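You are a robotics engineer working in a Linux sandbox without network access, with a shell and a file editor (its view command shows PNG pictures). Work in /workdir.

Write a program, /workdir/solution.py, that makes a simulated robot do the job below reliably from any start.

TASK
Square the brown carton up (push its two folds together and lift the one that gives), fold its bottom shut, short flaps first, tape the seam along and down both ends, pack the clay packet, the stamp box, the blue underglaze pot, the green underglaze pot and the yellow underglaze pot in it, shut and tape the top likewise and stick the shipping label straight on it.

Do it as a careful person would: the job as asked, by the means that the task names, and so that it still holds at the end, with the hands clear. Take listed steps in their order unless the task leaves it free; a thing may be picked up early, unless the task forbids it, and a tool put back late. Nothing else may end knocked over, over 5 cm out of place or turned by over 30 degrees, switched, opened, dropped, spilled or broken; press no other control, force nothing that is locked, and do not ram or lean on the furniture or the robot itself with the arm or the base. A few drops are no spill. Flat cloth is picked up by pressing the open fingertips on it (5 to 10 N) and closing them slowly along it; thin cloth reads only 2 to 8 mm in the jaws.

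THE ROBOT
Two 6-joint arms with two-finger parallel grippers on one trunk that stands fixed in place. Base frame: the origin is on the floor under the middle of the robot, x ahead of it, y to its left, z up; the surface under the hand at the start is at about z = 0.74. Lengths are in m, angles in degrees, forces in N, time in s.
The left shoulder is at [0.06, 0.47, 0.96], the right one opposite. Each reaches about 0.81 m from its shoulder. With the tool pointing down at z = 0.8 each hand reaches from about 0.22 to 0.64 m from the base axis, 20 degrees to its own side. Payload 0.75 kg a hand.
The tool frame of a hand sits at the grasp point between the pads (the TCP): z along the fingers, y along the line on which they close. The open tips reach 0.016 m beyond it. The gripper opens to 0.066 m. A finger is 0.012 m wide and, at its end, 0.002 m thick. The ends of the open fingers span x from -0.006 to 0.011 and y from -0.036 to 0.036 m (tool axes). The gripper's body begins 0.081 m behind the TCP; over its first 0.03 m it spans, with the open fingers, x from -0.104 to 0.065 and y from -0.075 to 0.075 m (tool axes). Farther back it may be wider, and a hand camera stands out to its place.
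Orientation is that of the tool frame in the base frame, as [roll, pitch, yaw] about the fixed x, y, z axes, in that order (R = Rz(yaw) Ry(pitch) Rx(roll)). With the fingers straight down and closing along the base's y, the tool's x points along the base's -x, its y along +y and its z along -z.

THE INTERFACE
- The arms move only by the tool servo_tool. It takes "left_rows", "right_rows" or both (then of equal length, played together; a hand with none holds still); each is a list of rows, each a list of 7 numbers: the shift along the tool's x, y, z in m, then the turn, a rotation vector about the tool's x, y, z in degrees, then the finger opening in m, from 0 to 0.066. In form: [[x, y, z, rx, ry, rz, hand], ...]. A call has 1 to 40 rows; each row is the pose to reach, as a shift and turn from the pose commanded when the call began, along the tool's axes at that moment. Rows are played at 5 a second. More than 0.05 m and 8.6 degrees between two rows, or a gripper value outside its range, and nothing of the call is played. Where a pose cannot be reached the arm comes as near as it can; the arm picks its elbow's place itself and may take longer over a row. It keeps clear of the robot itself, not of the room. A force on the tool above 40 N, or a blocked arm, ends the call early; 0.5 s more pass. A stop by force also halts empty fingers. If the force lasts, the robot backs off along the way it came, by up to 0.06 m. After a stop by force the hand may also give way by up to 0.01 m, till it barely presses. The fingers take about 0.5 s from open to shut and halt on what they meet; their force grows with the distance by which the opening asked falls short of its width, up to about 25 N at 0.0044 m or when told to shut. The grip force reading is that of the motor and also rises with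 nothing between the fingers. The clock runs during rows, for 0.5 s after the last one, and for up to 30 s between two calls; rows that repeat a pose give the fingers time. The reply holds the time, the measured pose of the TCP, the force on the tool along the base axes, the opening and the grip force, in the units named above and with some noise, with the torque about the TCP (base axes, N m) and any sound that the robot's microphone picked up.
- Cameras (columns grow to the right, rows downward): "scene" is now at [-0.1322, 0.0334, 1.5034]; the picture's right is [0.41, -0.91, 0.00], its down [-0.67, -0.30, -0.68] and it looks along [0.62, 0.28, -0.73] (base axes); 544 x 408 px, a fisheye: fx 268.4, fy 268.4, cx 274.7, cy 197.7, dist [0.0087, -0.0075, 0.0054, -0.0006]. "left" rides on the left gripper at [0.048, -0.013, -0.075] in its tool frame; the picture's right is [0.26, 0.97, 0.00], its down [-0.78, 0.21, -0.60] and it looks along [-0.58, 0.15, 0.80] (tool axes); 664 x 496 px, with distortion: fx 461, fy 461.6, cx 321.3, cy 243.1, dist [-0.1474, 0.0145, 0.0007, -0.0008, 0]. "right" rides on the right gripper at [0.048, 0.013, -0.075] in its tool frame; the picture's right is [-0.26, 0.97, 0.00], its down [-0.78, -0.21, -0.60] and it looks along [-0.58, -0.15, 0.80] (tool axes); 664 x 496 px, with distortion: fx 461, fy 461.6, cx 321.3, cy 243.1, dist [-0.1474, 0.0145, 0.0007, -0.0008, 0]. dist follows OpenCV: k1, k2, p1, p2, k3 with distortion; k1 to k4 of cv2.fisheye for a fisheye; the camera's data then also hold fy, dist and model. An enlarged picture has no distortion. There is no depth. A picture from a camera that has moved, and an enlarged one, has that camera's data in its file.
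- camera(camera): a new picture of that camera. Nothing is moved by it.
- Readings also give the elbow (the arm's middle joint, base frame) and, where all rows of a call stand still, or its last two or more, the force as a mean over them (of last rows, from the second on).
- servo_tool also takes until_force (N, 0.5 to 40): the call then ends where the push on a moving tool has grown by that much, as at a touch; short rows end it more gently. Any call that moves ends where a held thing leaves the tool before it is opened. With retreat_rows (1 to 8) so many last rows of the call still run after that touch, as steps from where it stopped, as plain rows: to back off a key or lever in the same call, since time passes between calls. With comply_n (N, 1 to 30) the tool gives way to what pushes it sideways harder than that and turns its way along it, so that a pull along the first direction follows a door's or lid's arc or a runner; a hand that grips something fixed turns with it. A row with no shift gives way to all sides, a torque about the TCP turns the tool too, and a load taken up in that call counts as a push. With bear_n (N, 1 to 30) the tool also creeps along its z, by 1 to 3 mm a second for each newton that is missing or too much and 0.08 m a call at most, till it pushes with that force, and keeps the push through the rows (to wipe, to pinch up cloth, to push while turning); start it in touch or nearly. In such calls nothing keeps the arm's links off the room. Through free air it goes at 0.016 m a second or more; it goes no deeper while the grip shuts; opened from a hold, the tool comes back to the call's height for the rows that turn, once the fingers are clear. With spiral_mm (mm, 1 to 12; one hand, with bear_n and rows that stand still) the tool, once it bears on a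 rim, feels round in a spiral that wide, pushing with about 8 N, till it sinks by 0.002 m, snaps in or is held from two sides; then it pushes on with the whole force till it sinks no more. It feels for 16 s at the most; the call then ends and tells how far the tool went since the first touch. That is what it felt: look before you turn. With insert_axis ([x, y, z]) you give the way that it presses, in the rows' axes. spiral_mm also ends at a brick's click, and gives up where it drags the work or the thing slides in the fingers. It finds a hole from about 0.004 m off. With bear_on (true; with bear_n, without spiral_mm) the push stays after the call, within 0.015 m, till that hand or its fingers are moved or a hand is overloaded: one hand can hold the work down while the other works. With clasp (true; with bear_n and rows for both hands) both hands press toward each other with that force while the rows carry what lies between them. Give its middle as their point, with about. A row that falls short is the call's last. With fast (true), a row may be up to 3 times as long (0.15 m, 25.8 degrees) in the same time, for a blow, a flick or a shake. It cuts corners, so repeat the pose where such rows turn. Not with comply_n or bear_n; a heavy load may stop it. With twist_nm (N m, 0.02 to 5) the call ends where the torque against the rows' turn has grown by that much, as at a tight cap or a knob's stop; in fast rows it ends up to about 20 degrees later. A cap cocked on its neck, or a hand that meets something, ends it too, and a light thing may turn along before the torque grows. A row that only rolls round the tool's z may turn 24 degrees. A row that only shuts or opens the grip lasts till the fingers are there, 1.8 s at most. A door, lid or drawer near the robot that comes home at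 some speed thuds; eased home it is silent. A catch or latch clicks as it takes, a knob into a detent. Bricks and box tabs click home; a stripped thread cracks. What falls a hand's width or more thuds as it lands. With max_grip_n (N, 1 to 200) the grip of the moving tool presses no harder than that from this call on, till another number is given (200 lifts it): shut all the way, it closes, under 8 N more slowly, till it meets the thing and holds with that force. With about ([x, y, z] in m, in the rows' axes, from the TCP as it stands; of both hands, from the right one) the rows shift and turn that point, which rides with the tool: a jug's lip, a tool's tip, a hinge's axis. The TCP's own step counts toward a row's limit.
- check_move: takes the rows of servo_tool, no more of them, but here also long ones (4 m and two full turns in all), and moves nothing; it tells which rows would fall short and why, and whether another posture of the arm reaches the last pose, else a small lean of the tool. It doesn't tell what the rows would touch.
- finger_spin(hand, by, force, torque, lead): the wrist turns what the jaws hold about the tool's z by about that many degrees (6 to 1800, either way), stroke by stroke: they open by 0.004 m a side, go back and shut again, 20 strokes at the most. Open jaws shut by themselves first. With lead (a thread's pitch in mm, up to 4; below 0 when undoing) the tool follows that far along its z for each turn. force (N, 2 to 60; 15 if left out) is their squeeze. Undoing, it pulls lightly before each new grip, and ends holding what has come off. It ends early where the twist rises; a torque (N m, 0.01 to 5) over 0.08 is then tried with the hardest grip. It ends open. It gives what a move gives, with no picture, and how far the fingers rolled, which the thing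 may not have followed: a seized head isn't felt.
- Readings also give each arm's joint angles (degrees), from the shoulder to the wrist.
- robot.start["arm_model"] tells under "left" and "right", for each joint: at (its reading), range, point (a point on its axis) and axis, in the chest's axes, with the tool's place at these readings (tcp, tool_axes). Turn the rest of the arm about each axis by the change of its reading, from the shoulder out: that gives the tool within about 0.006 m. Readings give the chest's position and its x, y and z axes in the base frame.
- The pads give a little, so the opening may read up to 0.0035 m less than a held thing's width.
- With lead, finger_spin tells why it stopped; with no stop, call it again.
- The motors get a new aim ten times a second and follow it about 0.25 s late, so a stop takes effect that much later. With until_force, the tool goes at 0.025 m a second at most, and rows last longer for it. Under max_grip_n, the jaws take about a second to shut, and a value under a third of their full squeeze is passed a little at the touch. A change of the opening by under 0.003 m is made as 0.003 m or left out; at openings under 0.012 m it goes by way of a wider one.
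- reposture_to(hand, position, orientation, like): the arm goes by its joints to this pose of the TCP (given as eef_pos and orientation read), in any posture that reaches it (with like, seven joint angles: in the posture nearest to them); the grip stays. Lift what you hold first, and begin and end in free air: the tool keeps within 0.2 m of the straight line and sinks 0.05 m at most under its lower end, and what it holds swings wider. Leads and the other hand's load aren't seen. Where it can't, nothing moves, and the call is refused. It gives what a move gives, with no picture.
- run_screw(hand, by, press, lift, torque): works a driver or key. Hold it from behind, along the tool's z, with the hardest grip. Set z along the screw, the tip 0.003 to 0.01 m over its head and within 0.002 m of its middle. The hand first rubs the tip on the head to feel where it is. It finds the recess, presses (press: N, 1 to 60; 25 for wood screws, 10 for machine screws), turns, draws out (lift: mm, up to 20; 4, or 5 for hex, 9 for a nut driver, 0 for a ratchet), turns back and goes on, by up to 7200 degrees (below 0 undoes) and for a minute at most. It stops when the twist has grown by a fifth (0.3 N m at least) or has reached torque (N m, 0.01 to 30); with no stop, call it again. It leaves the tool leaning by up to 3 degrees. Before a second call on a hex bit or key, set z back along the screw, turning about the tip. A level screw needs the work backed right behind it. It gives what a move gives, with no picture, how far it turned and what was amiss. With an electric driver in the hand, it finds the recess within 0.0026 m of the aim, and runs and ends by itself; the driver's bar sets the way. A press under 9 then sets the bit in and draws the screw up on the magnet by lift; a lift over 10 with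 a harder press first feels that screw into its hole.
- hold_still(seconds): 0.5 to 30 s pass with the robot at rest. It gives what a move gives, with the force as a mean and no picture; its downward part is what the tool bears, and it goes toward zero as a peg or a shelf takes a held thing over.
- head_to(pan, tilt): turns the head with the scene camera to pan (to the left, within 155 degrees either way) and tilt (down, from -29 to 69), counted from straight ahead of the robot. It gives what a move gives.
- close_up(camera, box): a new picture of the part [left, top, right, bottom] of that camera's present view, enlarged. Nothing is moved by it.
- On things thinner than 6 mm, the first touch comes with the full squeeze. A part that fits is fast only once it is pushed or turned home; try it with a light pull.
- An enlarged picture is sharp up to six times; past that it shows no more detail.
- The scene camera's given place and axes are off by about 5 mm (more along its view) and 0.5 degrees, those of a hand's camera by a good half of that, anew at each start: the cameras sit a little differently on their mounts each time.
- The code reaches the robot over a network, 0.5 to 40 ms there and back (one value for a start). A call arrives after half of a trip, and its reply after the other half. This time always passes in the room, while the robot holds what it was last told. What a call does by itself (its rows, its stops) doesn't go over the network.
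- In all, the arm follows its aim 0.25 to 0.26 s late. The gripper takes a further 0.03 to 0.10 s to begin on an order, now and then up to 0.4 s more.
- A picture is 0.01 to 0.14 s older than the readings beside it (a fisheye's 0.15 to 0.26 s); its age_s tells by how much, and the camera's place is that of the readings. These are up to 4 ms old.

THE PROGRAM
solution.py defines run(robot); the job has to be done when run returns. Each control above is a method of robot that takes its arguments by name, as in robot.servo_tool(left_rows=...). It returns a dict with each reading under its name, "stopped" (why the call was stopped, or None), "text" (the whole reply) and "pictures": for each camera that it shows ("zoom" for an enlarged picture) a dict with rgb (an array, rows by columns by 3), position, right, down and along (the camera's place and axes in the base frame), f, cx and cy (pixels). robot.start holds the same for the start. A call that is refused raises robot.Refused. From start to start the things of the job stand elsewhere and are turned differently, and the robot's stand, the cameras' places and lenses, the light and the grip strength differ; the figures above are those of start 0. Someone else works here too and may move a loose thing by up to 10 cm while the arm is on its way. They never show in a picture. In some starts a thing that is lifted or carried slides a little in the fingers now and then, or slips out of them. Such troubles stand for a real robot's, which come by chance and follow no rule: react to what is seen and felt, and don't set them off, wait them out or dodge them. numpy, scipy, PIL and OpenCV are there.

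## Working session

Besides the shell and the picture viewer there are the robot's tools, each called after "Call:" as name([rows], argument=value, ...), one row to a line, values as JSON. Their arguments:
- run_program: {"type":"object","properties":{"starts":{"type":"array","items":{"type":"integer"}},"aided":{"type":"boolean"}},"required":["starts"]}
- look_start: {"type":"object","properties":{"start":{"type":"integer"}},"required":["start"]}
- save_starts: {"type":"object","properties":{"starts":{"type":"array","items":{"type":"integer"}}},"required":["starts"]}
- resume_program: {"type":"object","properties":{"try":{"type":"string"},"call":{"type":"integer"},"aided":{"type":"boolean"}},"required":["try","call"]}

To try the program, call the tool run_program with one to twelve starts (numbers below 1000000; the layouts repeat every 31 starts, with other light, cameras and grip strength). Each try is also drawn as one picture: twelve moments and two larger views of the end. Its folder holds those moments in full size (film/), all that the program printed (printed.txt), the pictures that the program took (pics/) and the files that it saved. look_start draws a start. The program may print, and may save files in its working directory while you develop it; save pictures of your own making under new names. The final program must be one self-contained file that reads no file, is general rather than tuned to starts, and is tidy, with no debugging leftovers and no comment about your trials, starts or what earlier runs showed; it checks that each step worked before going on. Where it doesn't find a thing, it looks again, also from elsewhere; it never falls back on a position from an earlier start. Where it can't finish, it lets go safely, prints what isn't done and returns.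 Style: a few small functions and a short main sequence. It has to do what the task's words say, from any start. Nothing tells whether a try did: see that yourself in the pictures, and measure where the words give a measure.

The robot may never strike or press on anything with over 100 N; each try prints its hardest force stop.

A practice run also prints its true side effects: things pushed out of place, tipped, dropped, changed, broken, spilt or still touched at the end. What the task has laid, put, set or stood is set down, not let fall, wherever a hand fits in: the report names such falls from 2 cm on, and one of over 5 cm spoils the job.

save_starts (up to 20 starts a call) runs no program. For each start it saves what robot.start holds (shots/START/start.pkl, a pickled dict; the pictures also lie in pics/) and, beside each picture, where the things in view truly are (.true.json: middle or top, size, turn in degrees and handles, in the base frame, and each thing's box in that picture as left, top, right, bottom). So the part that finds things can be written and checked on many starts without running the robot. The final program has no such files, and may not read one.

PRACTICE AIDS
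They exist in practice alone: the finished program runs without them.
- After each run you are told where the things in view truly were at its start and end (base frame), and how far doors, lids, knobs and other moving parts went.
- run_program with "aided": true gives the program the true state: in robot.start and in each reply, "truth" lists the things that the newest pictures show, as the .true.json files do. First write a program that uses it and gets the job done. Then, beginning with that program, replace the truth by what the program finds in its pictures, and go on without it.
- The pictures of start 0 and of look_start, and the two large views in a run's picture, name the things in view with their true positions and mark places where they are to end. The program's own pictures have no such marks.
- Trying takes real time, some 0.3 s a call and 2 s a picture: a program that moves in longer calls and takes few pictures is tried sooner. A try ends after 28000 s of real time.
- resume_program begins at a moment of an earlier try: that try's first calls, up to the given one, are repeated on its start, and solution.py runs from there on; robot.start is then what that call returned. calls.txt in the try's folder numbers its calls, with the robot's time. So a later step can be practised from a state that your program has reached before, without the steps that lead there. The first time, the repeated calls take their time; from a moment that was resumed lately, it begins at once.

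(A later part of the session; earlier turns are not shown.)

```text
truly, parts that move: brown carton back top flap turns from 90 (shut) to 0 (open) degrees: 0 at the start, -30.9 to 90.6 on the way, 90.2 at the end; brown carton back wall turns from 90 (shut) to 0 (open) degrees: 178 at the start, 45 to 178 on the way, 92.4 at the end; brown carton front top flap turns from 90 (shut) to 0 (open) degrees: 0 at the start, -117.1 to 90.4 on the way, 90.3 at the end; brown carton left top flap turns from 90 (shut) to 0 (open) degrees: 0 at the start, -84.8 to 146.6 on the way, 90.4 at the end; brown carton left wall turns from 90 (shut) to 0 (open) degrees: 2 at the start, 2 to 135 on the way, 87.6 at the end; brown carton back bottom flap turns from 90 (shut) to 0 (open) degrees: 0 at the start, -36.6 to 90.5 on the way, 90.1 at the end; brown carton left bottom flap turns from 90 (shut) to 0 (open) degrees: 0 at the start, -3.9 to 154.8 on the way, 89.7 at the end; brown carton front bottom flap turns from 90 (shut) to 0 (open) degrees: 0 at the start, -29 to 90.5 on the way, 90.1 at the end

start 52: the program ran to its end; ended at 1208 s after 597 calls; force stops 0; side effects: none; picture: runs/131_start52/film.png
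truly, at the start (base frame, m): brown carton middle [0.469, -0.26, 0.742], turned -88.0 degrees; clay packet middle [0.362, 0.066, 0.759], turned 47.0 degrees; brown carton inside top [0.419, -0.262, 0.818], turned -88.0 degrees; stamp box middle [0.623, -0.131, 0.756], turned 47.0 degrees; blue underglaze pot middle [0.469, -0.029, 0.763], turned -80.0 degrees; green underglaze pot middle [0.464, 0.092, 0.763], turned -90.0 degrees; yellow underglaze pot middle [0.319, -0.051, 0.763], turned 22.0 degrees; shipping label middle [0.553, 0.03, 0.815], turned -86.0 degrees; brown carton left bottom flap middle [0.377, -0.229, 0.748], turned to 0.0 degrees (shut 90.0, open 0.0); brown carton front bottom flap middle [0.375, -0.264, 0.742], turned to 0.0 degrees (shut 90.0, open 0.0); brown carton left wall middle [0.467, -0.225, 0.748], turned to 2.0 degrees (shut 90.0, open 0.0); brown carton back bottom flap middle [0.381, -0.414, 0.751], turned to 0.0 degrees (shut 90.0, open 0.0); brown carton back wall middle [0.474, -0.41, 0.751], turned to 178.0 degrees (shut 90.0, open 0.0); brown carton left top flap middle [0.557, -0.222, 0.748], turned to 0.0 degrees (shut 90.0, open 0.0); brown carton front top flap middle [0.562, -0.257, 0.742], turned to 0.0 degrees (shut 90.0, open 0.0); brown carton back top flap middle [0.568, -0.407, 0.751], turned to 0.0 degrees (shut 90.0, open 0.0)
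truly, at the end (base frame, m): brown carton middle [0.437, -0.047, 0.797], turned -38.0 degrees; green underglaze pot middle [0.395, -0.108, 0.766], turned -34.0 degrees; shipping label middle [0.411, -0.084, 0.855], turned -128.0 degrees; red wedge middle [0.425, 0.586, 0.797], turned -90.0 degrees; middle mould piece middle [0.435, 0.464, 0.779], turned -98.0 degrees; slip funnel middle [0.425, 0.637, 0.769], turned -90.0 degrees; middle mould piece middle [0.5, 0.379, 0.779], turned -85.0 degrees; pressure block middle [0.545, 0.465, 0.775], turned -86.0 degrees; slip funnel middle [0.425, 0.683, 0.769], turned -90.0 degrees; brown carton back top flap middle [0.371, -0.141, 0.853], turned to 90.4 degrees (shut 90.0, open 0.0); funnel stand middle [0.425, 0.683, 0.751], turned -90.0 degrees; brown carton back wall middle [0.347, -0.172, 0.797], turned to 92.4 degrees (shut 90.0, open 0.0); red tape gun middle [0.491, -0.651, 0.769], turned -9.0 degrees; slip funnel middle [0.425, 0.729, 0.769], turned -90.0 degrees; brown carton right top flap middle [0.45, -0.156, 0.846], turned to 94.7 degrees (shut 90.0, open 0.0); brown carton right wall middle [0.481, -0.178, 0.797], turned to 87.6 degrees (shut 90.0, open 0.0)
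truly, parts that move: brown carton left bottom flap turns from 90 (shut) to 0 (open) degrees: 0 at the start, -3.6 to 153.1 on the way, 89.7 at the end; brown carton front bottom flap turns from 90 (shut) to 0 (open) degrees: 0 at the start, -33.1 to 90.6 on the way, 90.1 at the end; brown carton left wall turns from 90 (shut) to 0 (open) degrees: 2 at the start, 2 to 135 on the way, 87.6 at the end; brown carton back bottom flap turns from 90 (shut) to 0 (open) degrees: 0 at the start, -32.2 to 90.5 on the way, 89.8 at the end; brown carton back wall turns from 90 (shut) to 0 (open) degrees: 178 at the start, 45 to 178 on the way, 92.4 at the end; brown carton left top flap turns from 90 (shut) to 0 (open) degrees: 0 at the start, -85.5 to 146.6 on the way, 90.8 at the end; brown carton front top flap turns from 90 (shut) to 0 (open) degrees: 0 at the start, -118.6 to 90.4 on the way, 90.3 at the end; brown carton back top flap turns from 90 (shut) to 0 (open) degrees: 0 at the start, -32.7 to 90.6 on the way, 90.4 at the end

start 53: the program ran to its end; ended at 1197 s after 588 calls; force stops 0; side effects: none; picture: runs/131_start53/film.png
truly, at the start (base frame, m): brown carton middle [0.429, -0.042, 0.742], turned -90.0 degrees; clay packet middle [0.393, 0.279, 0.759], turned 7.0 degrees; brown carton inside top [0.38, -0.042, 0.818], turned -90.0 degrees; stamp box middle [0.492, 0.137, 0.756], turned -51.0 degrees; blue underglaze pot middle [0.34, 0.128, 0.763], turned -78.0 degrees; green underglaze pot middle [0.501, 0.263, 0.763], turned 10.0 degrees; yellow underglaze pot middle [0.318, 0.215, 0.763], turned 116.0 degrees; shipping label middle [0.613, 0.182, 0.815], turned -79.0 degrees; brown carton left bottom flap middle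 [0.339, -0.007, 0.748], turned to 0.0 degrees (shut 90.0, open 0.0); brown carton front bottom flap middle [0.335, -0.042, 0.742], turned to 0.0 degrees (shut 90.0, open 0.0); label feeder middle [0.639, 0.186, 0.777], turned -79.0 degrees; brown carton left wall middle [0.429, -0.007, 0.748], turned to 2.0 degrees (shut 90.0, open 0.0); brown carton back bottom flap middle [0.335, -0.192, 0.751], turned to 0.0 degrees (shut 90.0, open 0.0); brown carton back wall middle [0.429, -0.192, 0.751], turned to 178.0 degrees (shut 90.0, open 0.0); brown carton left top flap middle [0.519, -0.007, 0.748], turned to 0.0 degrees (shut 90.0, open 0.0); middle mould piece middle [0.5, 0.579, 0.779], turned -85.0 degrees
truly, at the end (base frame, m): brown carton middle [0.432, -0.039, 0.797], turned -41.0 degrees; green underglaze pot middle [0.384, -0.093, 0.766], turned 63.0 degrees; shipping label middle [0.405, -0.078, 0.855], turned -131.0 degrees; red tape gun middle [0.467, -0.493, 0.769], turned -17.0 degrees; middle mould piece middle [0.5, 0.579, 0.779], turned -85.0 degrees; middle mould piece middle [0.435, 0.664, 0.779], turned -98.0 degrees; brown carton back top flap middle [0.361, -0.131, 0.853], turned to 90.3 degrees (shut 90.0, open 0.0); brown carton back wall middle [0.336, -0.159, 0.797], turned to 92.6 degrees (shut 90.0, open 0.0); brown carton right top flap middle [0.439, -0.149, 0.846], turned to 94.6 degrees (shut 90.0, open 0.0); pressure block middle [0.545, 0.665, 0.775], turned -86.0 degrees; red wedge middle [0.425, 0.786, 0.797], turned -90.0 degrees
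truly, parts that move: brown carton left bottom flap turns from 90 (shut) to 0 (open) degrees: 0 at the start, -3.2 to 154.2 on the way, 89.7 at the end; brown carton front bottom flap turns from 90 (shut) to 0 (open) degrees: 0 at the start, -32.7 to 90.5 on the way, 90 at the end; brown carton left wall turns from 90 (shut) to 0 (open) degrees: 2 at the start, 2 to 135 on the way, 87.4 at the end; brown carton back bottom flap turns from 90 (shut) to 0 (open) degrees: 0 at the start, -33.3 to 90.5 on the way, 90 at the end; brown carton back wall turns from 90 (shut) to 0 (open) degrees: 178 at the start, 45 to 178 on the way, 92.6 at the end; brown carton left top flap turns from 90 (shut) to 0 (open) degrees: 0 at the start, -85 to 146.6 on the way, 90 at the end; brown carton front top flap turns from 90 (shut) to 0 (open) degrees: 0 at the start, -123.4 to 90.4 on the way, 90.3 at the end; brown carton right bottom flap turns from 90 (shut) to 0 (open) degrees: -0 at the start, -0.6 to 159.1 on the way, 89.7 at the end
```

```bash
cd /workdir && python3 dev/s.py 131 | sed 's/#[a-z0-9]*:[0-9]* //g'
```

```text
131_start29 c32/35 c33/35 f f t35 o101 t92 bbb b bb g [True] b w20,19,18,18 b (0.005) bbbb bbbbb bb b bb g [True] b w17,17,17,16 bb stuck -10,30 0.4 0.71; 
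131_start34 c26/33 c24/34 f f t35 o93 t90 bbb b bb g [True] b w18,17,16,16 b (0.004) bbbb bb !349 lift>gets_through l the held thing left the to; bbbb bb b bb g [True] b w16,16,15,15 b !539 take_label>gets_through l the held thing left the to; b stuck 1,32 0.8 0.84; 
131_start35 c27/35 c32/34 f f t35 o99 t91 bbb b bb g [True] b w22,21,21,21 b (0.002) bbbb bbbbb bb b bb g [True] b w19,18,18,18 bb stuck -1,25 -0.4 0.84; 
131_start36 c31/33 c34/35 f f t37 o97 t92 bbb b bb g [True] b w18,18,18,17 b (0.011) bbbb bbbbb bb b bb g [True] b w16,16,16,15 bb stuck -3,27 -0.4 0.84; 
131_start37 c34/34 c35/35 !84 lift>gets_through l the held thing left the to; f f t39 o98 t92 bbb b bb g [True] b w19,18,18,18 b (0.003) bbbb bbbbb bb b bb g [True] b w17,16,17,16 bb stuck 0,32 0.0 0.72; 
131_start38 c31/35 c33/35 f f t37 o99 t92 bbb b bb g [True] b w16,15,15,15 b (0.006) bbbb bbbbb bb b bb g [True] b w13,14,14,14 bb stuck 0,29 -0.4 0.84; 
131_start40 c35/35 c33/33 f f f t36 o88 o100 t92 bbb b bb g [True] b w14,13,13,13 b (-0.006) bbbb bbbbb bb b bb g [True] b w13,13,14,13 bb stuck 6,27 -0.4 0.84; 
131_start41 c34/34 c35/35 f f t36 o95 t92 bbb b bb g [True] b w17,16,16,16 b (0.001) bbbb bbbbb bb b bb g [True] b w14,15,14,14 bb stuck -3,28 -0.4 0.79; 
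131_start43 c33/35 c35/35 f f f t35 o95 t91 bbb b bb g [True] b w16,16,15,15 b (0.003) bbbb bbbbb bb b bb g !477 try_gun>gets_through r the held thing left the to; [True] b w13,14,13,14 bb stuck -3,31 -0.0 0.83; 
131_start51 c35/35 c34/35 f f f t39 o97 t92 bbb b bb g [True] b w18,18,17,18 b (0.002) bbbb bbbbb bb b bb g [False] bb g [True] b w17,17,17,17 bb stuck 4,26 -0.4 0.84; 
131_start52 c32/33 c32/33 f f t35 o94 t92 bbb b bb g [True] b w17,17,16,16 b (-0.002) bbbb b !369 lift>gets_through l the held thing left the to; bbbbb bb b bb g [True] b w16,16,16,16 bb stuck 1,31 -0.8 0.7; 
131_start53 c35/35 c35/35 f f t35 o91 t92 bbb b bb g [True] b w18,16,16,16 b (-0.001) bbbb bbbbb bb b bb g again the roller misses the top; [False] bb g [True] b w15,15,14,14 bb stuck -1,30 0.4 0.71; 
```

```bash
cd /workdir && cat dev/p4_tape.py
```

```text
# ---------------------------------------------------------------- the tape gun

NOSE, GUN_MIDDLE = vec(0.195, 0, -0.029), vec(0.058, 0.01, 0)
PIVOT = 36
# By how much the roller gives way for each newton, as the handle twists in the jaws.
GIVE = 0.0023
ROLLER_RADIUS = 0.012
GUN_GRIP = Way(vec(0, 0, -0.002), frame(sloped(X, 90 - PIVOT), x=X))


def with_gun(point, place, axes, grip=0, push=None, held=GUN_GRIP):
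    """The waypoint that brings that point of the gun to place."""
    return Way(place + axes @ (held.p - point), axes @ held.R, grip, push)


def on_its_nose(grip_point, yaw, tilt, grip=0, push=None):
    """The gun tipped up from where it lies. Up to PIVOT it turns between the fingers of the upright hand."""
    way = with_gun(NOSE, grip_point + rot(Z, yaw) @ NOSE, rot(Z, yaw) @ rot(Y, tilt), grip, push)
    return way._replace(R=rot(Z, yaw) @ rot(Y, max(tilt, PIVOT)) @ GUN_GRIP.R)


def tipping_place(arm, gun):
    """Where, drawn back and turned as little as can be, the wrist can tip the gun up."""
    for change, back in sorted(product(range(-20, 21), np.arange(0, 0.17, 0.02)), key=lambda pair: abs(pair[0]) + 150 * pair[1]):
        place = Place(gun.p - heading(gun.yaw) * back, gun.yaw + change)
        ways = [on_its_nose(gun.p, place.yaw, 0), on_its_nose(*place[:2], 0), on_its_nose(*place[:2], PIVOT), raised(place)]
        joints = [arm.solve(*way[:2]) for way in ways]
        if all(q is not None and q[2] > 32 and q[4] > 0 and abs(q[5]) < 170 and abs(q[5] - joints[0][5]) < 90 for q in joints):
            return place
    raise Failure('the tape gun is out of reach')


def raised(place):
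    way = on_its_nose(*place[:2], 50)
    return way._replace(p=way.p + Z * 0.08 - heading(place.yaw) * 0.03, push=ZERO)


def gun_aloft(box):
    return with_gun(GUN_GRIP.p, vec(0.4, -0.4, 1.14), rot(Z, azimuth(box.t) + 90) @ rot(Y, 55))


def try_gun(bot, gun, place):
    """Take the handle lightly, tip the gun up on its nose, grip it hard and lift it."""
    right, way = bot.right, on_its_nose(gun.p, place.yaw, 0, 0.056)
    bot.swing({right: right.touch(way.p + Z * 0.12, way.R, 0.056)})
    bot.fly({right: way._replace(p=way.p + Z * 0.055)})
    if not (bot.gets_through({right: way}, 0.05, until_force=20) and bot.gets_through({right: [Way(grip=0)] * 7}, max_grip_n=12) and 0.018 < right.width < 0.031):
        return False
    bot.move({right: [on_its_nose(*place[:2], tilt, 0, Z * 2.5) for tilt in (1, 12, 24, PIVOT)]}, 0.06)
    bot.move({right: [Way()] * 4}, max_grip_n=200)
    right.hold(4.5, *(GUN_GRIP.R.T @ (point - GUN_GRIP.p) for point in (GUN_MIDDLE, ROLLER)))
    with suppress(Dropped):
        bot.fly({right: raised(place)}, 0.1)
    return right.width > 0.015


def take_gun(bot, bench):
    right = bot.right
    for _ in range(5):
        gun = bench.gun
        place = tipping_place(right, gun)
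        log('   gun', mm(gun.p), round(gun.yaw), mm(place.p - gun.p), round(place.yaw - gun.yaw))
        if try_gun(bot, gun, place):
            return bot.swing({right: gun_aloft(bench.box)})
        let_go(bot, right, 0.056, TABLE + 0.16)
        bot.rest(right)
        bench.see_gun()
    raise Failure('the tape gun cannot be picked up')


def stand_gun_on_nose(bot, place):
    """A gun that has swung down between the fingers meets the table early; it is tipped back there and brought again."""
    right = bot.right
    for _ in range(3):
        bot.swing({right: raised(place)})
        if bot.gets_through({right: on_its_nose(*place[:2], PIVOT, 0, -Z * 2)}, 0.06, until_force=18):
            return
        height = right.p[2] - TABLE
        bot.move({right: [Way(right.p - (heading(place.yaw) * sin(a) + Z * (1 - cos(a))) * height * 0.8, right.R, 0, -Z * 3) for a in (15, 30, 45, 55)]}, 0.06)
        bot.move({right: Way(right.goal.p + Z * 0.06, push=ZERO)})


def put_gun_back(bot, bench, home):
    right, place = bot.right, tipping_place(bot.right, home)
    bot.fly({right: gun_aloft(bench.box)})
    stand_gun_on_nose(bot, place)
    right.hold(0, ZERO, ZERO)
    bot.move({right: [on_its_nose(*place[:2], tilt, 0, -Z * 2) for tilt in (PIVOT, PIVOT, PIVOT, 24, 12, 0, 0)]
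              + [on_its_nose(home.p, place.yaw, 0, 0, ZERO)]}, 0.06, max_grip_n=12)
    bot.move({right: [Way(grip=0.05)] * 3}, max_grip_n=200)
    bot.fly({right: right.touch(right.goal.p + Z * 0.12, right.goal.R)})
    bot.rest(right)
    bench.see_gun()
    log('   back', mm(bench.gun.p - home.p), round(bench.gun.yaw - home.yaw))


class Roller:
    """Steers the gun's roller in the carton's axes: along the seam, across it and up."""

    def __init__(self, bot, box):
        self.bot, self.arm, self.top = bot, bot.right, box.top
        self.axes = np.column_stack([box.t, box.s, Z])
        self.held, self.miss, self.aim, self.aside = GUN_GRIP, ZERO, ZERO, 0.0
        self.swivel(-7)

    def way(self, along, up, pitch, ahead=0, down=0):
        """The handle is raised by pitch from the way that the gun rolls. Where the arm's reach needs it, the gun leans or is less pitched."""
        t, s, _ = self.axes.T
        self.aim, push = self.top + self.axes @ (along, self.aside, up), t * ahead - Z * down
        for ease in np.linspace(0, 1, 60):
            angle = np.interp(ease, (0.2, 1), (pitch, 80))
            axes = frame(-s, x=-t * cos(angle) - Z * sin(angle)) @ rot(Y, np.interp(pitch, (30, 45, 60, 110), (12, 9, 3, 0)) + min(6, 30 * ease))
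            soft = axes @ unit(np.cross(Z, ROLLER))
            way = with_gun(ROLLER, self.aim - self.axes @ self.miss + soft * (soft @ push) * GIVE, axes, 0, push, self.held)
            if norm(way.p - way.R @ Z * HAND - self.arm.shoulder) < 0.592:
                break
        return way

    def go(self, *poses, speed=0.045):
        """What is heard on the way: tape that comes off the roll rips, and snaps where it parts."""
        self.bot.heard = []
        for pose in poses:
            if not self.bot.gets_through({self.arm: [self.way(*pose)]}, speed):
                raise Astray('the tape gun is stuck')
            rep(self.bot, Box(self.top, *self.axes.T[:2]), mm(pose[:2]) + ' ' + ii(pose[2:]))
        return self.bot.heard

    def hangs(self, held):
        self.held, self.arm.lever = held, held.R.T @ (ROLLER - held.p)

    def swivel(self, degrees):
        """Take the gun to have turned between the fingers."""
        self.hangs(self.held._replace(R=rot(Y, degrees) @ self.held.R))

    def gun_axes(self):
        return self.arm.R @ self.held.R.T

    def hangs_well(self):
        """Bring the gun over the far edge, and measure how it hangs from the hand."""
        arm = self.arm
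        self.bot.fly({arm: self.way(-0.11, 0.05, 110)}, 0.1)
        axes = self.gun_axes()
        origin = arm.p - axes @ self.held.p
        seen = find_held_gun(self.bot.zoom(origin + axes @ X * 0.11, 0.135), origin, axes, self.held.p)
        if seen:
            origin, axes = seen
            self.hangs(Way(axes.T @ (arm.p - origin), axes.T @ arm.R))
            log(self.bot.n, 'seen', mm((origin + axes @ ROLLER - self.top) @ self.axes), 'held', mm(self.held.p - GUN_GRIP.p), ii(rotvec(GUN_GRIP.R @ self.held.R.T)))
        return bool(seen)

    def seen_off(self, finder, up=0.0):
        """How far the roller is seen to be from its aim; zero where it is hidden."""
        shift = finder(self.bot.zoom(self.aim, 0.13), self.aim + Z * up, self.gun_axes())
        log(self.bot.n, 'seen', shift is not None and mm((self.aim + shift - self.top) @ self.axes), 'miss', mm(self.miss))
        return ZERO if shift is None else shift @ self.axes

    def sunk(self):
        """How much lower than expected the roller has found the carton."""
        arm = self.arm
        return (arm.goal.p - arm.p + (arm.goal.R - arm.R) @ arm.lever)[2]

    def land(self):
        """Hop over the far edge and bear on the top; farther in, if the roller goes down beside the carton."""
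        sounds = []
        for along in (-0.094, -0.086, -0.078):
            sounds += self.go((-0.12, 0.036, 116), (along, 0.028, 108))
            ahead, across, _ = self.seen_off(roller_shift, -0.009)
            self.swivel(-0.9 * np.degrees(across / ROLLER[0]))
            sounds += self.go(*[(along + np.clip(-ahead - 0.008, 0, 0.014), *pose) for pose in ((0.026, 107), (ROLLER_RADIUS, 103, 1, 9))])
            log('   sunk', round(self.sunk(), 4))
            if self.sunk() < 0.009:
                return sounds
            self.miss = self.miss + Z * 0.3 * self.sunk()
        raise Astray('the roller misses the top')

    def follow(self, along, pitch, share=0.0):
        """Roll on along the top. The height felt, the way off the seam and that share of the lag are made up for."""
        sounds = self.go((along, ROLLER_RADIUS, pitch, 1, 9))
        off = self.seen_off(roller_shift) + Z * self.sunk()
        if off[2] > 0.015 or off[0] < -0.035:
            raise Astray('the roller has caught')
        self.miss = self.miss + off * (share, 0, 0.7)
        self.swivel(-0.7 * np.degrees(off[1] / ROLLER[0]))
        return sounds


def roll_up_far_end(roller):
    roller.bot.fly({roller.arm: roller.way(-0.11, 0.05, 110)}, 0.05)
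    roller.go((-0.155, 0.04, 115), (-0.15, -0.042, 134), speed=0.1)
    roller.go((-0.126, -0.042, 134), (-0.125, -0.032, 134, 9))
    return roller.go((-0.125, 0.008, 130, 8))


def roll_along_seam(roller, left):
    """The left hand lets go of the flaps once the tape holds them, and then presses the carton to the table."""
    bot, top, (t, s, _) = roller.bot, roller.top, roller.axes.T
    slant, spot = frame(sloped(rot(Z, -54) @ -t, 48), x=-Z), top - t * 0.03 + s * 0.03
    sounds = roller.go((-0.125, 0.014, 124, 1)) + roller.land()
    sounds += roller.follow(-0.075, 99) + roller.follow(-0.05, 93) + roller.follow(-0.015, 84)
    bot.fly({left: [Way(push=ZERO), Way(left.goal.p + Z * 0.03 + t * 0.02), Way(left.goal.p + Z * 0.05 + t * 0.06 + s * 0.12),
                    left.touch(top + s * 0.16 + Z * 0.05, slant, 0)]})
    roller.aside = 0.003
    sounds += roller.follow(0.02, 76, 0.5) + roller.follow(0.055, 68, 0.9)
    sounds += roller.go((0.1, ROLLER_RADIUS, 61, 1, 8), (0.104, 0.014, 60, 0, 1), (0.11, 0.024, 50), (0.112, 0.022, 30))
    roller.miss = roller.miss + np.clip(roller.seen_off(hub_shift), (-0.03, 0, 0), (0.005, 0, 0))
    roller.aside = 0.009
    bot.fly({left: left.touch(spot + Z * 0.04, slant)})
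    bot.move({left: [left.touch(spot + Z * 0.003, slant, 0, -Z * 7), Way(push=t * 2.5 - Z * 11)]}, 0.04)
    return sounds


def roll_down_near_end(roller):
    """What is heard till the roller has run down the wall. The blade then parts the tape."""
    sounds = roller.go((0.109, 0.02, 29), (0.109, ROLLER_RADIUS, 28, 0, 4), (0.124, ROLLER_RADIUS, 26, 0, 4),
                       (0.132, -0.01, 17), (0.128, -0.012, 14), (0.126, -0.015, 14, -6), (0.126, -0.035, 19, -6))
    roller.go((0.126, -0.05, 23, -6), (0.126, -0.047, 45, -6), (0.126, -0.047, 60, -4))
    roller.go((0.17, -0.04, 60), (0.17, 0.07, 75), speed=0.1)
    return sounds


def roll_tape(roller):
    """One strip from end to end. True if it was heard to come off the roll from the start, and in one piece."""
    bot, (left, right) = roller.bot, roller.bot.arms
    try:
        start = roll_up_far_end(roller)
        if 'rip' not in start:
            raise Astray('the tape has not taken hold')
        whole = 'snap' not in start + roll_along_seam(roller, left) + roll_down_near_end(roller)
    except Astray as astray:
        log('   again', astray)
        drawn = right.p - roller.gun_axes() @ X * 0.04
        bot.move({right: [Way(right.p, right.R, 0, ZERO), Way(drawn), right.touch(drawn + Z * 0.08, right.R)]}, 0.06)
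        whole = False
    drawn = left.goal.p - left.goal.R @ Z * 0.025
    bot.fly({left: [Way(push=ZERO), Way(drawn), Way(grip=0.05), Way(drawn + Z * 0.07 + Y * 0.12)]}, 0.1)
    log('   strip', whole)
    return whole


def tape(bot, bench):
    """One stroke of the gun over the flaps that the left hand holds shut. True if it went well."""
    box = bench.box._replace(top=bench.box.top + Z * BOARD)
    if norm(bench.gun.p - bench.see_gun().p) > 0.025:
        bench.gun_home = bench.gun
    for _ in range(3):
        try:
            take_gun(bot, bench)
            roller = Roller(bot, box)
            if roller.hangs_well():
                return roll_tape(roller)
        except Dropped:
            let_go(bot, bot.right, OPEN, BOTTOM_UP + 0.15)
            raise Blocked('the tape gun slips out of the hand') from None
        finally:
            if bot.right.weight:
                put_gun_back(bot, bench, bench.gun_home)
    raise Failure('the tape gun does not stay in the hand')


def seal(bot, bench):
    """Shut the long flaps and tape them, till a whole strip holds them."""
    for strips in range(1, 5):
        slide_to(bot, bench, bench.station(bench.box.top[2]))
        shut_long_flaps(bot, bench)
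        whole, box = tape(bot, bench), bench.see_box(90, 90)
        if (whole or strips > 2) and min(box.flaps[::2]) > 78 and tape_shows(bot.zoom(box.top, 0.16), box):
            return
    raise Failure('the tape does not hold')
```

```bash
cd /workdir && for s in 51 53; do awk '/## long2/,/strip/' runs/131_start$s/log.txt | grep -v "score\|^   T" | cut -c1-170 | tail -32; echo; done; grep -h "   in L\|   down L" runs/131_start43/log.txt runs/131_start36/log.txt | grep -v "p...,[3-6][0-9][0-9]," | cut -c1-60
```

```text
   ! 501 persist>seal>tape>roll_tape>roll_along_seam>follow>go>gets_through heard: rip, rip
-15,12 84,1,9 pv 9 2 true -11,-5,11 be 85 ln 0 f -1,4,7 l:111,-2,-57
502 seen -15,-3,12 miss 0,0,-8
   ! 504 persist>seal>tape>roll_tape>roll_along_seam>follow>go>gets_through heard: rip
20,12 76,1,9 pv 7 0 true 18,-3,11 be 75 ln -1 f -1,-3,6 l:111,-2,-57
505 seen 15,0,12 miss 0,0,-9
   ! 506 persist>seal>tape>roll_tape>roll_along_seam>follow>go>gets_through heard: rip
55,12 68,1,9 pv 6 -1 true 54,-4,11 be 66 ln -1 f -3,-3,6 l:111,-2,-57
507 seen 53,0,12 miss -3,0,-9
   ! 508 persist>seal>tape>roll_tape>roll_along_seam>go>gets_through heard: rip, rip
100,12 61,1,8 pv 6 -1 true 101,0,11 be 58 ln 0 f -3,-4,5 l:111,-2,-57
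104,14 60,0,1 pv 6 0 true 104,-2,11 be 59 ln 0 f -4,-5,-6 l:111,-2,-57
110,24 50 pv 6 0 true 109,-2,24 be 49 ln 4 f -1,0,-2 l:111,-2,-57
112,22 30 pv 6 1 true 111,-1,22 be 30 ln 9 f -4,-4,-4 l:111,-2,-57
512 seen 104,9,22 miss -5,0,-9
109,20 29 pv 6 1 true 114,5,20 be 29 ln 9 f -5,-4,-3 l:111,-2,-57
109,12 28,0,4 pv 6 0 true 125,4,2 be 28 ln 9 f -2,-3,-1 l:111,-2,-57
124,12 26,0,4 pv 6 1 true 135,4,-7 be 27 ln 8 f -5,-3,-4 l:111,-2,-57
132,-10 17 pv 6 1 true 134,6,-10 be 17 ln 9 f -7,-4,-2 l:111,-2,-57
128,-12 14 pv 5 2 true 128,4,-13 be 14 ln 8 f -6,-4,-2 l:111,-2,-57
   ! 520 persist>seal>tape>roll_tape>roll_down_near_end>go>gets_through heard: rip
126,-15 14,-6 pv 4 4 true 126,-1,-22 be 16 ln 7 f 11,3,-7 l:110,-2,-57
   ! 521 persist>seal>tape>roll_tape>roll_down_near_end>go>gets_through heard: rip
126,-35 19,-6 pv 0 6 true 124,-16,-46 be 22 ln 2 f 11,4,-7 l:110,-2,-57
   ! 522 persist>seal>tape>roll_tape>roll_down_near_end>go>gets_through heard: snap, rip
126,-50 23,-6 pv 0 7 true 124,-14,-62 be 26 ln 3 f 11,4,-7 l:110,-2,-57
   ! 523 persist>seal>tape>roll_tape>roll_down_near_end>go>gets_through heard: snap
126,-47 45,-6 pv 1 9 true 129,-15,-61 be 50 ln -1 f 9,5,-7 l:110,-2,-57
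126,-47 60,-4 pv 0 9 true 141,-15,-55 be 65 ln -5 f 4,1,-5 l:110,-2,-57
170,-40 60 pv 11 4 true 187,20,-51 be 62 ln 5 f -4,-5,-4 l:110,-2,-57
170,70 75 pv 11 4 true 186,20,58 be 77 ln 4 f 1,1,-7 l:110,-2,-57
   strip False

   ! 455 persist>seal>tape>roll_tape>roll_up_far_end>go>gets_through heard: rip
-125,-32 134,9 pv 11 -8 true -124,2,-69 be 127 ln -2 f -15,7,-8 l:112,0,-57
   ! 456 persist>seal>tape>roll_tape>roll_up_far_end>go>gets_through heard: snap, rip
-125,8 130,8 pv 12 -8 true -124,3,-30 be 123 ln -2 f -8,1,-8 l:112,0,-57
-125,14 124,1 pv 13 -5 true -125,5,-24 be 119 ln -1 f -7,7,-4 l:112,0,-57
-120,36 116 pv 12 -2 true -121,5,3 be 114 ln -1 f -6,7,-3 l:112,0,-57
   ! 459 persist>seal>tape>roll_tape>roll_along_seam>land>go>gets_through heard: rip
-94,28 108 pv 12 -2 true -120,5,4 be 104 ln 0 f -9,5,0 l:112,0,-57
460 seen -109,-4,28 miss 0,0,0
-87,26 107 pv 12 -2 true -120,8,5 be 103 ln 2 f -9,5,2 l:112,0,-57
   ! 462 persist>seal>tape>roll_tape>roll_along_seam>land>go>gets_through heard: rip
-87,12 103,1,9 pv 12 -3 true -123,-2,-29 be 96 ln 0 f -4,2,-2 l:112,0,-57
   sunk 0.0112
-120,36 116 pv 12 -1 true -121,6,4 be 113 ln 0 f 5,-7,-6 l:112,0,-57
   ! 464 persist>seal>tape>roll_tape>roll_along_seam>land>go>gets_through heard: rip
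-86,28 108 pv 12 -5 true -123,5,-12 be 101 ln 0 f -9,7,-3 l:112,0,-57
465 seen -104,-10,28 miss 0,0,3
-76,26 107 pv 12 -6 true -124,9,-16 be 98 ln 2 f -8,6,-3 l:112,0,-57
   ! 467 persist>seal>tape>roll_tape>roll_along_seam>land>go>gets_through heard: rip
-76,12 103,1,9 pv 12 -6 true -124,3,-47 be 94 ln 1 f -7,6,-4 l:112,0,-57
   sunk 0.0207
-120,36 116 pv 12 -3 true -124,12,-7 be 112 ln 2 f 5,-7,-6 l:112,0,-57
   ! 469 persist>seal>tape>roll_tape>roll_along_seam>land>go>gets_through heard: rip
-78,28 108 pv 12 -5 true -123,13,-21 be 100 ln 3 f -10,5,-4 l:112,0,-57
470 seen False miss 0,0,10
-78,26 107 pv 12 -6 true -124,11,-22 be 98 ln 2 f -9,7,-5 l:112,0,-57
   ! 472 persist>seal>tape>roll_tape>roll_along_seam>land>go>gets_through heard: rip
-78,12 103,1,9 pv 12 -6 true -124,2,-56 be 94 ln 1 f -8,6,-4 l:112,0,-57
   sunk 0.0223
   again the roller misses the top
   ! 473 persist>seal>tape>roll_tape>gets_through heard: snap
   strip False

   in L p438,50,801 e2,0,0 r0,0,0 f2,-2,0 w49 q49,55,52,-2,7
   down L p439,49,784 e2,-1,5 r0,0,0 f0,1,4 w49 q49,56,53,-2
   in L p445,141,795 e1,2,-6 r0,0,0 f7,-6,-5 w52 q41,43,76,-
   down L p448,141,785 e3,2,6 r0,0,0 f-2,2,6 w52 q41,44,77,-
   in L p476,117,806 e-2,1,-2 r0,1,-1 f-9,6,1 w39 q41,50,60,
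   down L p478,112,791 e1,-3,5 r0,0,-1 f-4,-1,7 w39 q41,52,6
   in L p473,63,806 e-3,0,-2 r0,0,-1 f-11,9,0 w39 q45,60,41,
   down L p476,56,794 e-1,-6,8 r-1,-1,-1 f-1,-2,8 w39 q46,61
   in L p435,86,807 e0,0,-1 r0,0,0 f1,-1,1 w39 q46,48,65,-2,
   down L p436,86,785 e1,-1,-1 r0,0,0 f1,0,0 w39 q46,50,65,-
   in L p377,20,801 e0,0,0 r0,0,0 f0,-1,2 w49 q54,50,60,1,66
   down L p379,18,783 e2,-2,4 r0,0,0 f0,0,4 w49 q54,52,60,1,
   in L p370,86,808 e-14,-25,7 r-3,0,-1 f2,-15,2 w52 q50,37,
   in L p370,88,814 e-14,-22,5 r-2,0,-1 f2,-15,1 w52 q50,36,
   down L p371,82,795 e-13,-29,16 r-4,-1,-1 f-3,-12,10 w52 q
   in L p411,88,806 e-4,-1,-2 r0,1,-1 f-9,7,3 w39 q47,44,73,
   down L p413,83,792 e-3,-5,6 r-1,0,-1 f-7,3,9 w39 q47,45,7
   in L p408,28,805 e-11,-5,-3 r0,1,-2 f-10,8,1 w39 q51,54,5
   down L p410,25,793 e-9,-8,7 r-1,0,-2 f-5,0,8 w39 q51,55,5
   in L p379,52,815 e-2,-4,7 r0,0,0 f-2,2,8 w39 q52,43,71,1,
   down L p379,54,786 e-2,-3,0 r0,0,0 f0,0,0 w39 q52,46,72,1
```

```bash
cd /workdir && awk '/## flare/,/## short2/' runs/131_start36/log.txt | grep -v "score\|^   T\|heard\|grip" | cut -c1-150; grep -c . runs/131_start36/calls.txt
```

```text
## flare 268
271 box 362,-37,851 56 skew 3 err 1,0 -2,0 -1,0,2,-1 
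279 box 365,62,851 89 skew 2 err 2,-1 0,-1 0,0,2,-1 
286 box 370,64,851 90 skew 2 err 2,0 1,-1 -14,0,4,-1 bt=-13
7,0 1,1 l:119,15,-54 L42,129,41 e-3,-2,-1 R35,-70,11 e6,-4,-5 bb=90 bt=-10 ft=-41 lb=90 lt=0 lw=87 rt=0
7,1 -1,0 l:119,15,-54 L42,140,28 e-3,-3,-3 R35,-70,11 e6,-4,-5 bb=90 bt=-10 ft=-63 lt=0 lw=87 rt=0
7,1 -5,-2 l:118,15,-54 L42,146,9 e-5,-3,-7 R34,-70,11 e6,-4,-5 bb=90 bt=-9 ft=-88 lt=0 lw=87 rt=0
6,1 -7,-5 l:118,15,-54 L42,148,-5 e-5,-4,-7 R34,-70,11 e6,-5,-5 bb=90 bt=-9 ft=-106 lt=0 lw=87 rt=0
5,1 -4,-6 l:118,15,-54 L42,149,-16 e-3,-3,-3 R34,-70,11 e6,-5,-5 bb=90 bt=-9 fb=90 ft=-118 lt=0 lw=87
306 box 380,72,851 90 skew 2 err 2,0 0,0 -65,0,2,-1 bt=-9
## pack 314
315 box 362,61,851 90 skew 3 err 5,1 1,0 -69,-53,-8,-51 bt=-9 ft=-69 lt=-48 rb=93 rt=-50
   seen stamp box ('-9,2,0', -1, np.float64(0.58), 0.032)
   in L p377,20,801 e0,0,0 r0,0,0 f0,-1,2 w49 q54,50,60,1,66,55 |
   down L p379,18,783 e2,-2,4 r0,0,0 f0,0,4 w49 q54,52,60,1,63,55 |
331 box 367,60,851 89 skew 2 err 5,1 1,0 -66,-53,-9,-51 bb=90 bt=-9 ft=-69 lt=-48 rb=90 rt=-50
   seen clay packet ('-9,1,0', -1, np.float64(0.64), 0.038)
   in L p370,86,808 e-14,-25,7 r-3,0,-1 f2,-15,2 w52 q50,37,84,2,53,47 |
   in L p370,88,814 e-14,-22,5 r-2,0,-1 f2,-15,1 w52 q50,36,84,2,54,47 |
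   down L p371,82,795 e-13,-29,16 r-4,-1,-1 f-3,-12,10 w52 q50,38,85,3,50,47 |
347 box 366,63,851 89 skew 3 err 5,1 1,0 -67,-53,-9,-51 bt=-9 ft=-69 lt=-48 rb=90 rt=-50
   seen yellow pot ('-9,3,0', 0, np.float64(0.84), 0.046)
   in L p411,88,806 e-4,-1,-2 r0,1,-1 f-9,7,3 w39 q47,44,73,1,61,45 |
   down L p413,83,792 e-3,-5,6 r-1,0,-1 f-7,3,9 w39 q47,45,73,2,58,45 |
362 box 376,60,851 86 skew 3 err 4,2 0,0 -64,-53,-9,-50 bt=-9 ft=-69 lt=-48 rb=90 rt=-50
   seen blue pot ('-9,3,0', 0, np.float64(0.82), 0.046)
   in L p408,28,805 e-11,-5,-3 r0,1,-2 f-10,8,1 w39 q51,54,53,1,70,46 |
   down L p410,25,793 e-9,-8,7 r-1,0,-2 f-5,0,8 w39 q51,55,54,1,68,46 |
377 box 381,57,851 85 skew 3 err 3,2 0,1 -62,-53,-9,-49 bb=90 bt=-9 ft=-69 lt=-48 rb=90 rt=-50
   seen green pot ('-9,3,0', 0, np.float64(0.77), 0.046)
   in L p379,52,815 e-2,-4,7 r0,0,0 f-2,2,8 w39 q52,43,71,1,62,49 |
   down L p379,54,786 e-2,-3,0 r0,0,0 f0,0,0 w39 q52,46,72,1,58,49 |
## back 392
395 box 380,56,851 84 skew 4 err 2,2 -1,1 -64,-52,-8,-48 lt=-48 rt=-48
404 box 401,-99,851 136 skew 2 err 1,-1 0,-1 -62,-16,-8,-13 bt=-9 rt=-14
## short2 404
542
```

```bash
cd /workdir && cat dev/p3_flaps.py
```

```text
# ---------------------------------------------------------------- the flaps

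# The angles at which the far and the near flap stand while the carton is packed.
LAID_OUT = (-62, -13)


def hook(arm, hinge, way, angle, radius, R, opening, force, gap):
    """The jaws astride a flap that is bent toward way by angle, the hind fingertip gap behind its middle."""
    behind = Z * sin(angle) - way * cos(angle)
    ahead = R[:, 1] * np.sign(R[:, 1] @ way)
    tip = hinge + (Z * cos(angle) + way * sin(angle)) * radius + behind * gap
    return arm.touch(tip + ahead * opening / 2, R, opening, -behind * force)


def on_short_flaps(bot, box, angle, radius, slope, opening, force=0, gap=0.004):
    hinge = box.top - Z * 0.004 + box.s * 0.008
    return {arm: hook(arm, hinge + box.t * arm.sign * LENGTH / 2, -box.t * arm.sign, angle, radius,
                      rot(box.t, -6) @ frame(sloped(-box.t * arm.sign, slope), x=-box.s), opening, force, gap)
            for arm in bot.arms}


def astride_long_flap(arm, box, angle, radius, roll, opening, gap=0.0, force=0):
    """The left hand on the far flap or the right one on the near flap, which is bent outward by angle."""
    R = rot(np.cross(Z, box.s), roll * arm.sign) @ frame(sloped(-box.t * arm.sign, 73 - 7 * arm.sign), x=box.t * arm.sign)
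    return hook(arm, box.top + box.s * arm.sign * WIDTH / 2 + box.t * 0.05, box.s * arm.sign, angle, radius, R, opening, force, gap)


def outside_long_flap(arm, box, angle, radius, force=0):
    """The left hand's shut fingers on the far flap; the right hand faces the near one, its fingers side by side."""
    along, behind = (Z * cos(a) - box.s * arm.sign * sin(a) for a in (angle, angle - 90))
    if arm.sign > 0:
        R, opening = rot(np.cross(Z, box.s), np.interp(angle, (-10, 40), (25, 0))) @ frame(sloped(-box.t, np.interp(angle, (-10, 30), (63, 56))), x=box.t), 0
    else:
        R, opening = frame(sloped(box.s, np.interp(angle, (-70, -15), (76, 56))), x=-Z), 0.06
    return arm.touch(box.top + box.t * (0.005 + 0.007 * arm.sign) + box.s * arm.sign * WIDTH / 2 + along * radius + behind * 0.006, R, opening, -behind * force)


def bear(bot, ways, forces):
    """Go to ways(forces), adding to each hand's force for as long as its soft arm lags. The forces that it took."""
    for _ in range(4):
        goals = ways(*forces)
        bot.move(goals, 0.05)
        lags = np.array([(goals[arm].p - arm.p) @ unit(goals[arm].push) if arm in goals else 0 for arm in bot.arms])
        bot.snap(); bot.st(bot.bench.box, ii(forces) + ' ' + mm(lags))
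        forces = np.clip(forces + np.clip(lags * 200, -3, 3), 1, 15)
        if lags.max() < 0.009:
            break
    return forces


def spread_long_flaps(bot, box):
    """Pinch both long flaps and bend them a little outward, so that the short ones pass between them."""
    def ways(*poses):
        return {arm: [astride_long_flap(arm, box, *pose) for pose in poses] for arm in bot.arms}

    bot.swing({arm: astride_long_flap(arm, box, 0, 0.125, 0, 0.06, 0.03) for arm in bot.arms})
    bot.fly(ways((0, 0.042, 0, 0.06, 0.03)), 0.1)
    bot.move(ways(*[(0, 0.042, 0, opening, opening / 2) for opening in (0.04, 0.025, 0.012, 0, 0, 0)],
                  *[(angle, 0.042, angle, 0) for angle in (12, 24, 36, 36, 36)]), 0.06)
    bot.fly(ways((18, 0.042, 18, 0), (16, 0.042, 16, 0.03, 0.015), (16, 0.042, 16, 0.06, 0.03), (12, 0.125, 12, 0.06, 0.03)), 0.1)


def lay_far_flap_out(bot, box):
    """The right hand holds the carton by the root of the near flap, while the left one presses the far flap flat."""
    left, right = bot.arms
    far, near = (partial(astride_long_flap, arm, box) for arm in bot.arms)
    start, lean = -box.flaps[0], 8

    def pressing(angle, force, _=0):
        backing = near(lean, 0.016, lean, 0)._replace(push=-box.s * force * cos(angle) - Z * 5)
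        return {left: far(angle, 0.053, 0, 0.048, 0, force), right: backing}

    bot.swing({left: far(0, 0.125, 0, 0.06, 0.015), right: near(lean, 0.125, lean, 0.06, 0.03)})
    bot.fly({left: far(start, 0.053, 0, 0.06, 0.018), right: near(lean, 0.016, lean, 0.06, 0.03)}, 0.1)
    bot.move({left: far(start, 0.053, 0, 0.048, 0.004), right: [near(lean, 0.016, lean, opening, opening / 2) for opening in (0.04, 0.025, 0.012, 0, 0, 0)]}, 0.06)
    if right.width > 0.009:
        raise Blocked('the near flap is not between the fingertips')
    forces = vec(7, 0)
    for angle in (36, 54, 72, 88, 104):
        forces = bear(bot, partial(pressing, angle), forces)
    bot.call('hold_still', seconds=5)
    bot.move({left: [far(80, 0.054, 0, 0.05, 0.006, 3), far(52, 0.056, 0, 0.05, 0.018)], right: Way(push=ZERO)}, 0.1)
    bot.move({right: [near(lean, 0.016, lean, opening, opening / 2) for opening in (0.02, 0.05, 0.05)]})
    bot.fly({left: far(30, 0.125, 0, 0.05, 0.018), right: near(lean, 0.125, lean, 0.05, 0.025)}, 0.1)


def fold_short_flaps(bot, box):
    """Fold both short flaps far into the carton and hold them till they spring back no farther than level."""
    bot.swing(on_short_flaps(bot, box, 0, 0.125, 75, 0.06, gap=0.032))
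    bot.fly(on_short_flaps(bot, box, 0, 0.052, 75, 0.06, gap=0.032))
    bot.move(together([on_short_flaps(bot, box, *pose) for pose in
                       ((0, 0.054, 72, 0.046, 0, 0.018), (0, 0.054, 70, 0.046, 1), (30, 0.054, 64, 0.046, 2), (55, 0.054, 60, 0.046, 2),
                        (75, 0.052, 60, 0.044, 2), (92, 0.046, 64, 0.02, 3), (120, 0.04, 76, 0.014, 3), (145, 0.038, 86, 0.014, 4), (170, 0.038, 94, 0.014, 6))]), 0.06)
    bot.call('hold_still', seconds=8)
    bot.angles(); bot.zoom(box.top, .25)
    bot.move(together([on_short_flaps(bot, box, angle, radius, slope, 0.014, 0, 0.012) for angle, radius, slope in
                       ((140, 0.038, 86), (105, 0.035, 76), (40, 0.06, 72), (10, 0.125, 72))]))


def fold_long_flaps(bot, box):
    """Get under both long flaps from outside. The left hand backs the carton at the far flap's hinge while the near flap is shut."""
    left, right = bot.arms
    far, near = (partial(outside_long_flap, arm, box) for arm in bot.arms)
    under_far, under_near = np.minimum(box.flaps[::2], 0) - 25
    back = partial(far, -10, 0.02 if box.flaps[0] < 15 else -0.008)
    outside = {left: far(min(under_far, -60), 0.104), right: near(min(under_near, -60), 0.104)}
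    bot.swing({arm: way._replace(p=level(way.p, box.top[2] + 0.125)) for arm, way in outside.items()})
    bot.fly(outside, 0.1)
    bot.move({left: [far(under_far, 0.06), far(-15, 0.056, 1), back(1)], right: [near(under_near, 0.06), near(-15, 0.057, 1)]}, 0.06)
    forces = vec(7, 6)
    for angle in (12, 38):
        forces = bear(bot, lambda backing, force: {left: back(backing), right: near(angle, 0.057, force)}, forces)
    bot.move({left: [back(forces[0] * 0.6), back(0), far(-15, 0.056)], right: [near(62, 0.053, 5), near(92, 0.046, 11)]}, 0.05)
    forces = vec(6, 0)
    for angle in (10, 35, 60):
        forces = bear(bot, lambda force, _: {left: far(angle, 0.057, force)}, forces)
    bot.move({left: far(92, 0.052, 9)}, 0.05)
    bot.snap(); bot.st(box)
    bot.call('hold_still', seconds=6)
    bot.move({left: [far(75, 0.05), far(35, 0.055), far(0, 0.12)]})


def hold_long_flaps(bot, box):
    """The left hand comes down astride the seam and holds both flaps shut."""
    left = bot.left
    R = frame(sloped(-box.t, 56), x=box.t)
    ways = [hook(left, box.top + box.s * WIDTH / 2 + box.t * 0.08, -box.s, angle, radius, R, 0.048, force, gap)
            for angle, radius, force, gap in ((20, 0.11, 0, 0.01), (40, 0.056, 0, 0.01), (65, 0.052, 1, 0.004), (90, 0.051, 5, 0.004), (90, 0.051, 11, 0.004))]
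    bot.fly({left: ways[0]})
    bot.fly({left: ways[1]}, 0.08)
    bot.move({left: ways[2:]}, 0.05)


def spread_bottom(bot, bench):
    bring_to(bot, bench, bench.station(BOTTOM_UP), 0)
    spread_long_flaps(bot, bench.box)
    bring_to(bot, bench, bench.station(BOTTOM_UP), -15)


def flare(bot, bench):
    """Take the open carton to where the left hand reaches into it, and bend its flaps out of the way."""
    goal = bench.packing_place()
    nearer = goal.t * (0.352 - goal.top[0]) * 1.1
    bring_to(bot, bench, goal, bench.box.flaps[::2])
    if max(bench.box.flaps[::2]) > -8:
        spread_long_flaps(bot, bench.box._replace(top=bench.box.top + nearer))
    for _ in range(3):
        box = bench.see_box(-13, 0)
        lay_far_flap_out(bot, box._replace(top=box.top + nearer))
        box = bench.see_box(LAID_OUT, 0)
        if -73 < box.flaps[0] < -48:  # an upright flap looks like one that is bent out farther still
            break
    else:
        raise Failure('the far flap does not stay open')
    pinch_short_flaps(bot, bot.arms, box, 0)
    carry(bot, box, goal, 0)
    bend_short_flaps(bot, goal, 0, 85)
    bot.call('hold_still', seconds=5)
    bend_short_flaps(bot, goal, 85, 50)
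    bench.box = goal._replace(flaps=vec(LAID_OUT[0], -50, LAID_OUT[1], -50))
    let_go_of_short_flaps(bot, [bot.left], goal, 50)


def bring_back(bot, bench):
    """Raise the short flaps again and take the full carton to the station."""
    box, goal = bench.see_box(LAID_OUT, -50), bench.station(TOP_UP)
    pinch_short_flaps(bot, bot.arms, box, 50)
    bend_short_flaps(bot, box, 50, 0)
    carry(bot, box, goal, 0, 2)
    let_go_of_short_flaps(bot, bot.arms, goal, 0)
    bench.box = goal
    bring_to(bot, bench, goal, LAID_OUT, -12)


def shut_short_flaps(bot, bench):
    for _ in range(3):
        fold_short_flaps(bot, bench.box)
        if min(bench.see_box(bench.box.flaps[::2], 92).flaps[1::2]) > 78:
            return
    raise Failure('the short flaps do not stay down')


def shut_long_flaps(bot, bench):
    """Fold the long flaps, which the left hand goes on holding."""
    right = bot.right
    for _ in range(4):
        if min(bench.box.flaps[::2]) > 70:
            hold_long_flaps(bot, bench.box)
        else:
            fold_long_flaps(bot, bench.box)
            box = bench.see_box((55, 90), 90, free=())
            if box.flaps[0] > 25 and box.flaps[2] > 72 and (right.tip() - box.top) @ box.s > -0.055 and right.tip()[2] < box.top[2] + 0.025:
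                hold_long_flaps(bot, box)
            bot.fly({right: [Way(push=ZERO), Way(right.goal.p + Z * 0.02), Way(right.goal.p - box.s * 0.12 + Z * 0.1)]})
        if bot.left.goal.push[2] < -5 and min(bench.see_box(90, 90, free=[right]).flaps[::2]) > 76:
            return
        bench.see_box(np.minimum(bench.box.flaps[::2], 50), 92)
    raise Failure('the long flaps do not shut')
```

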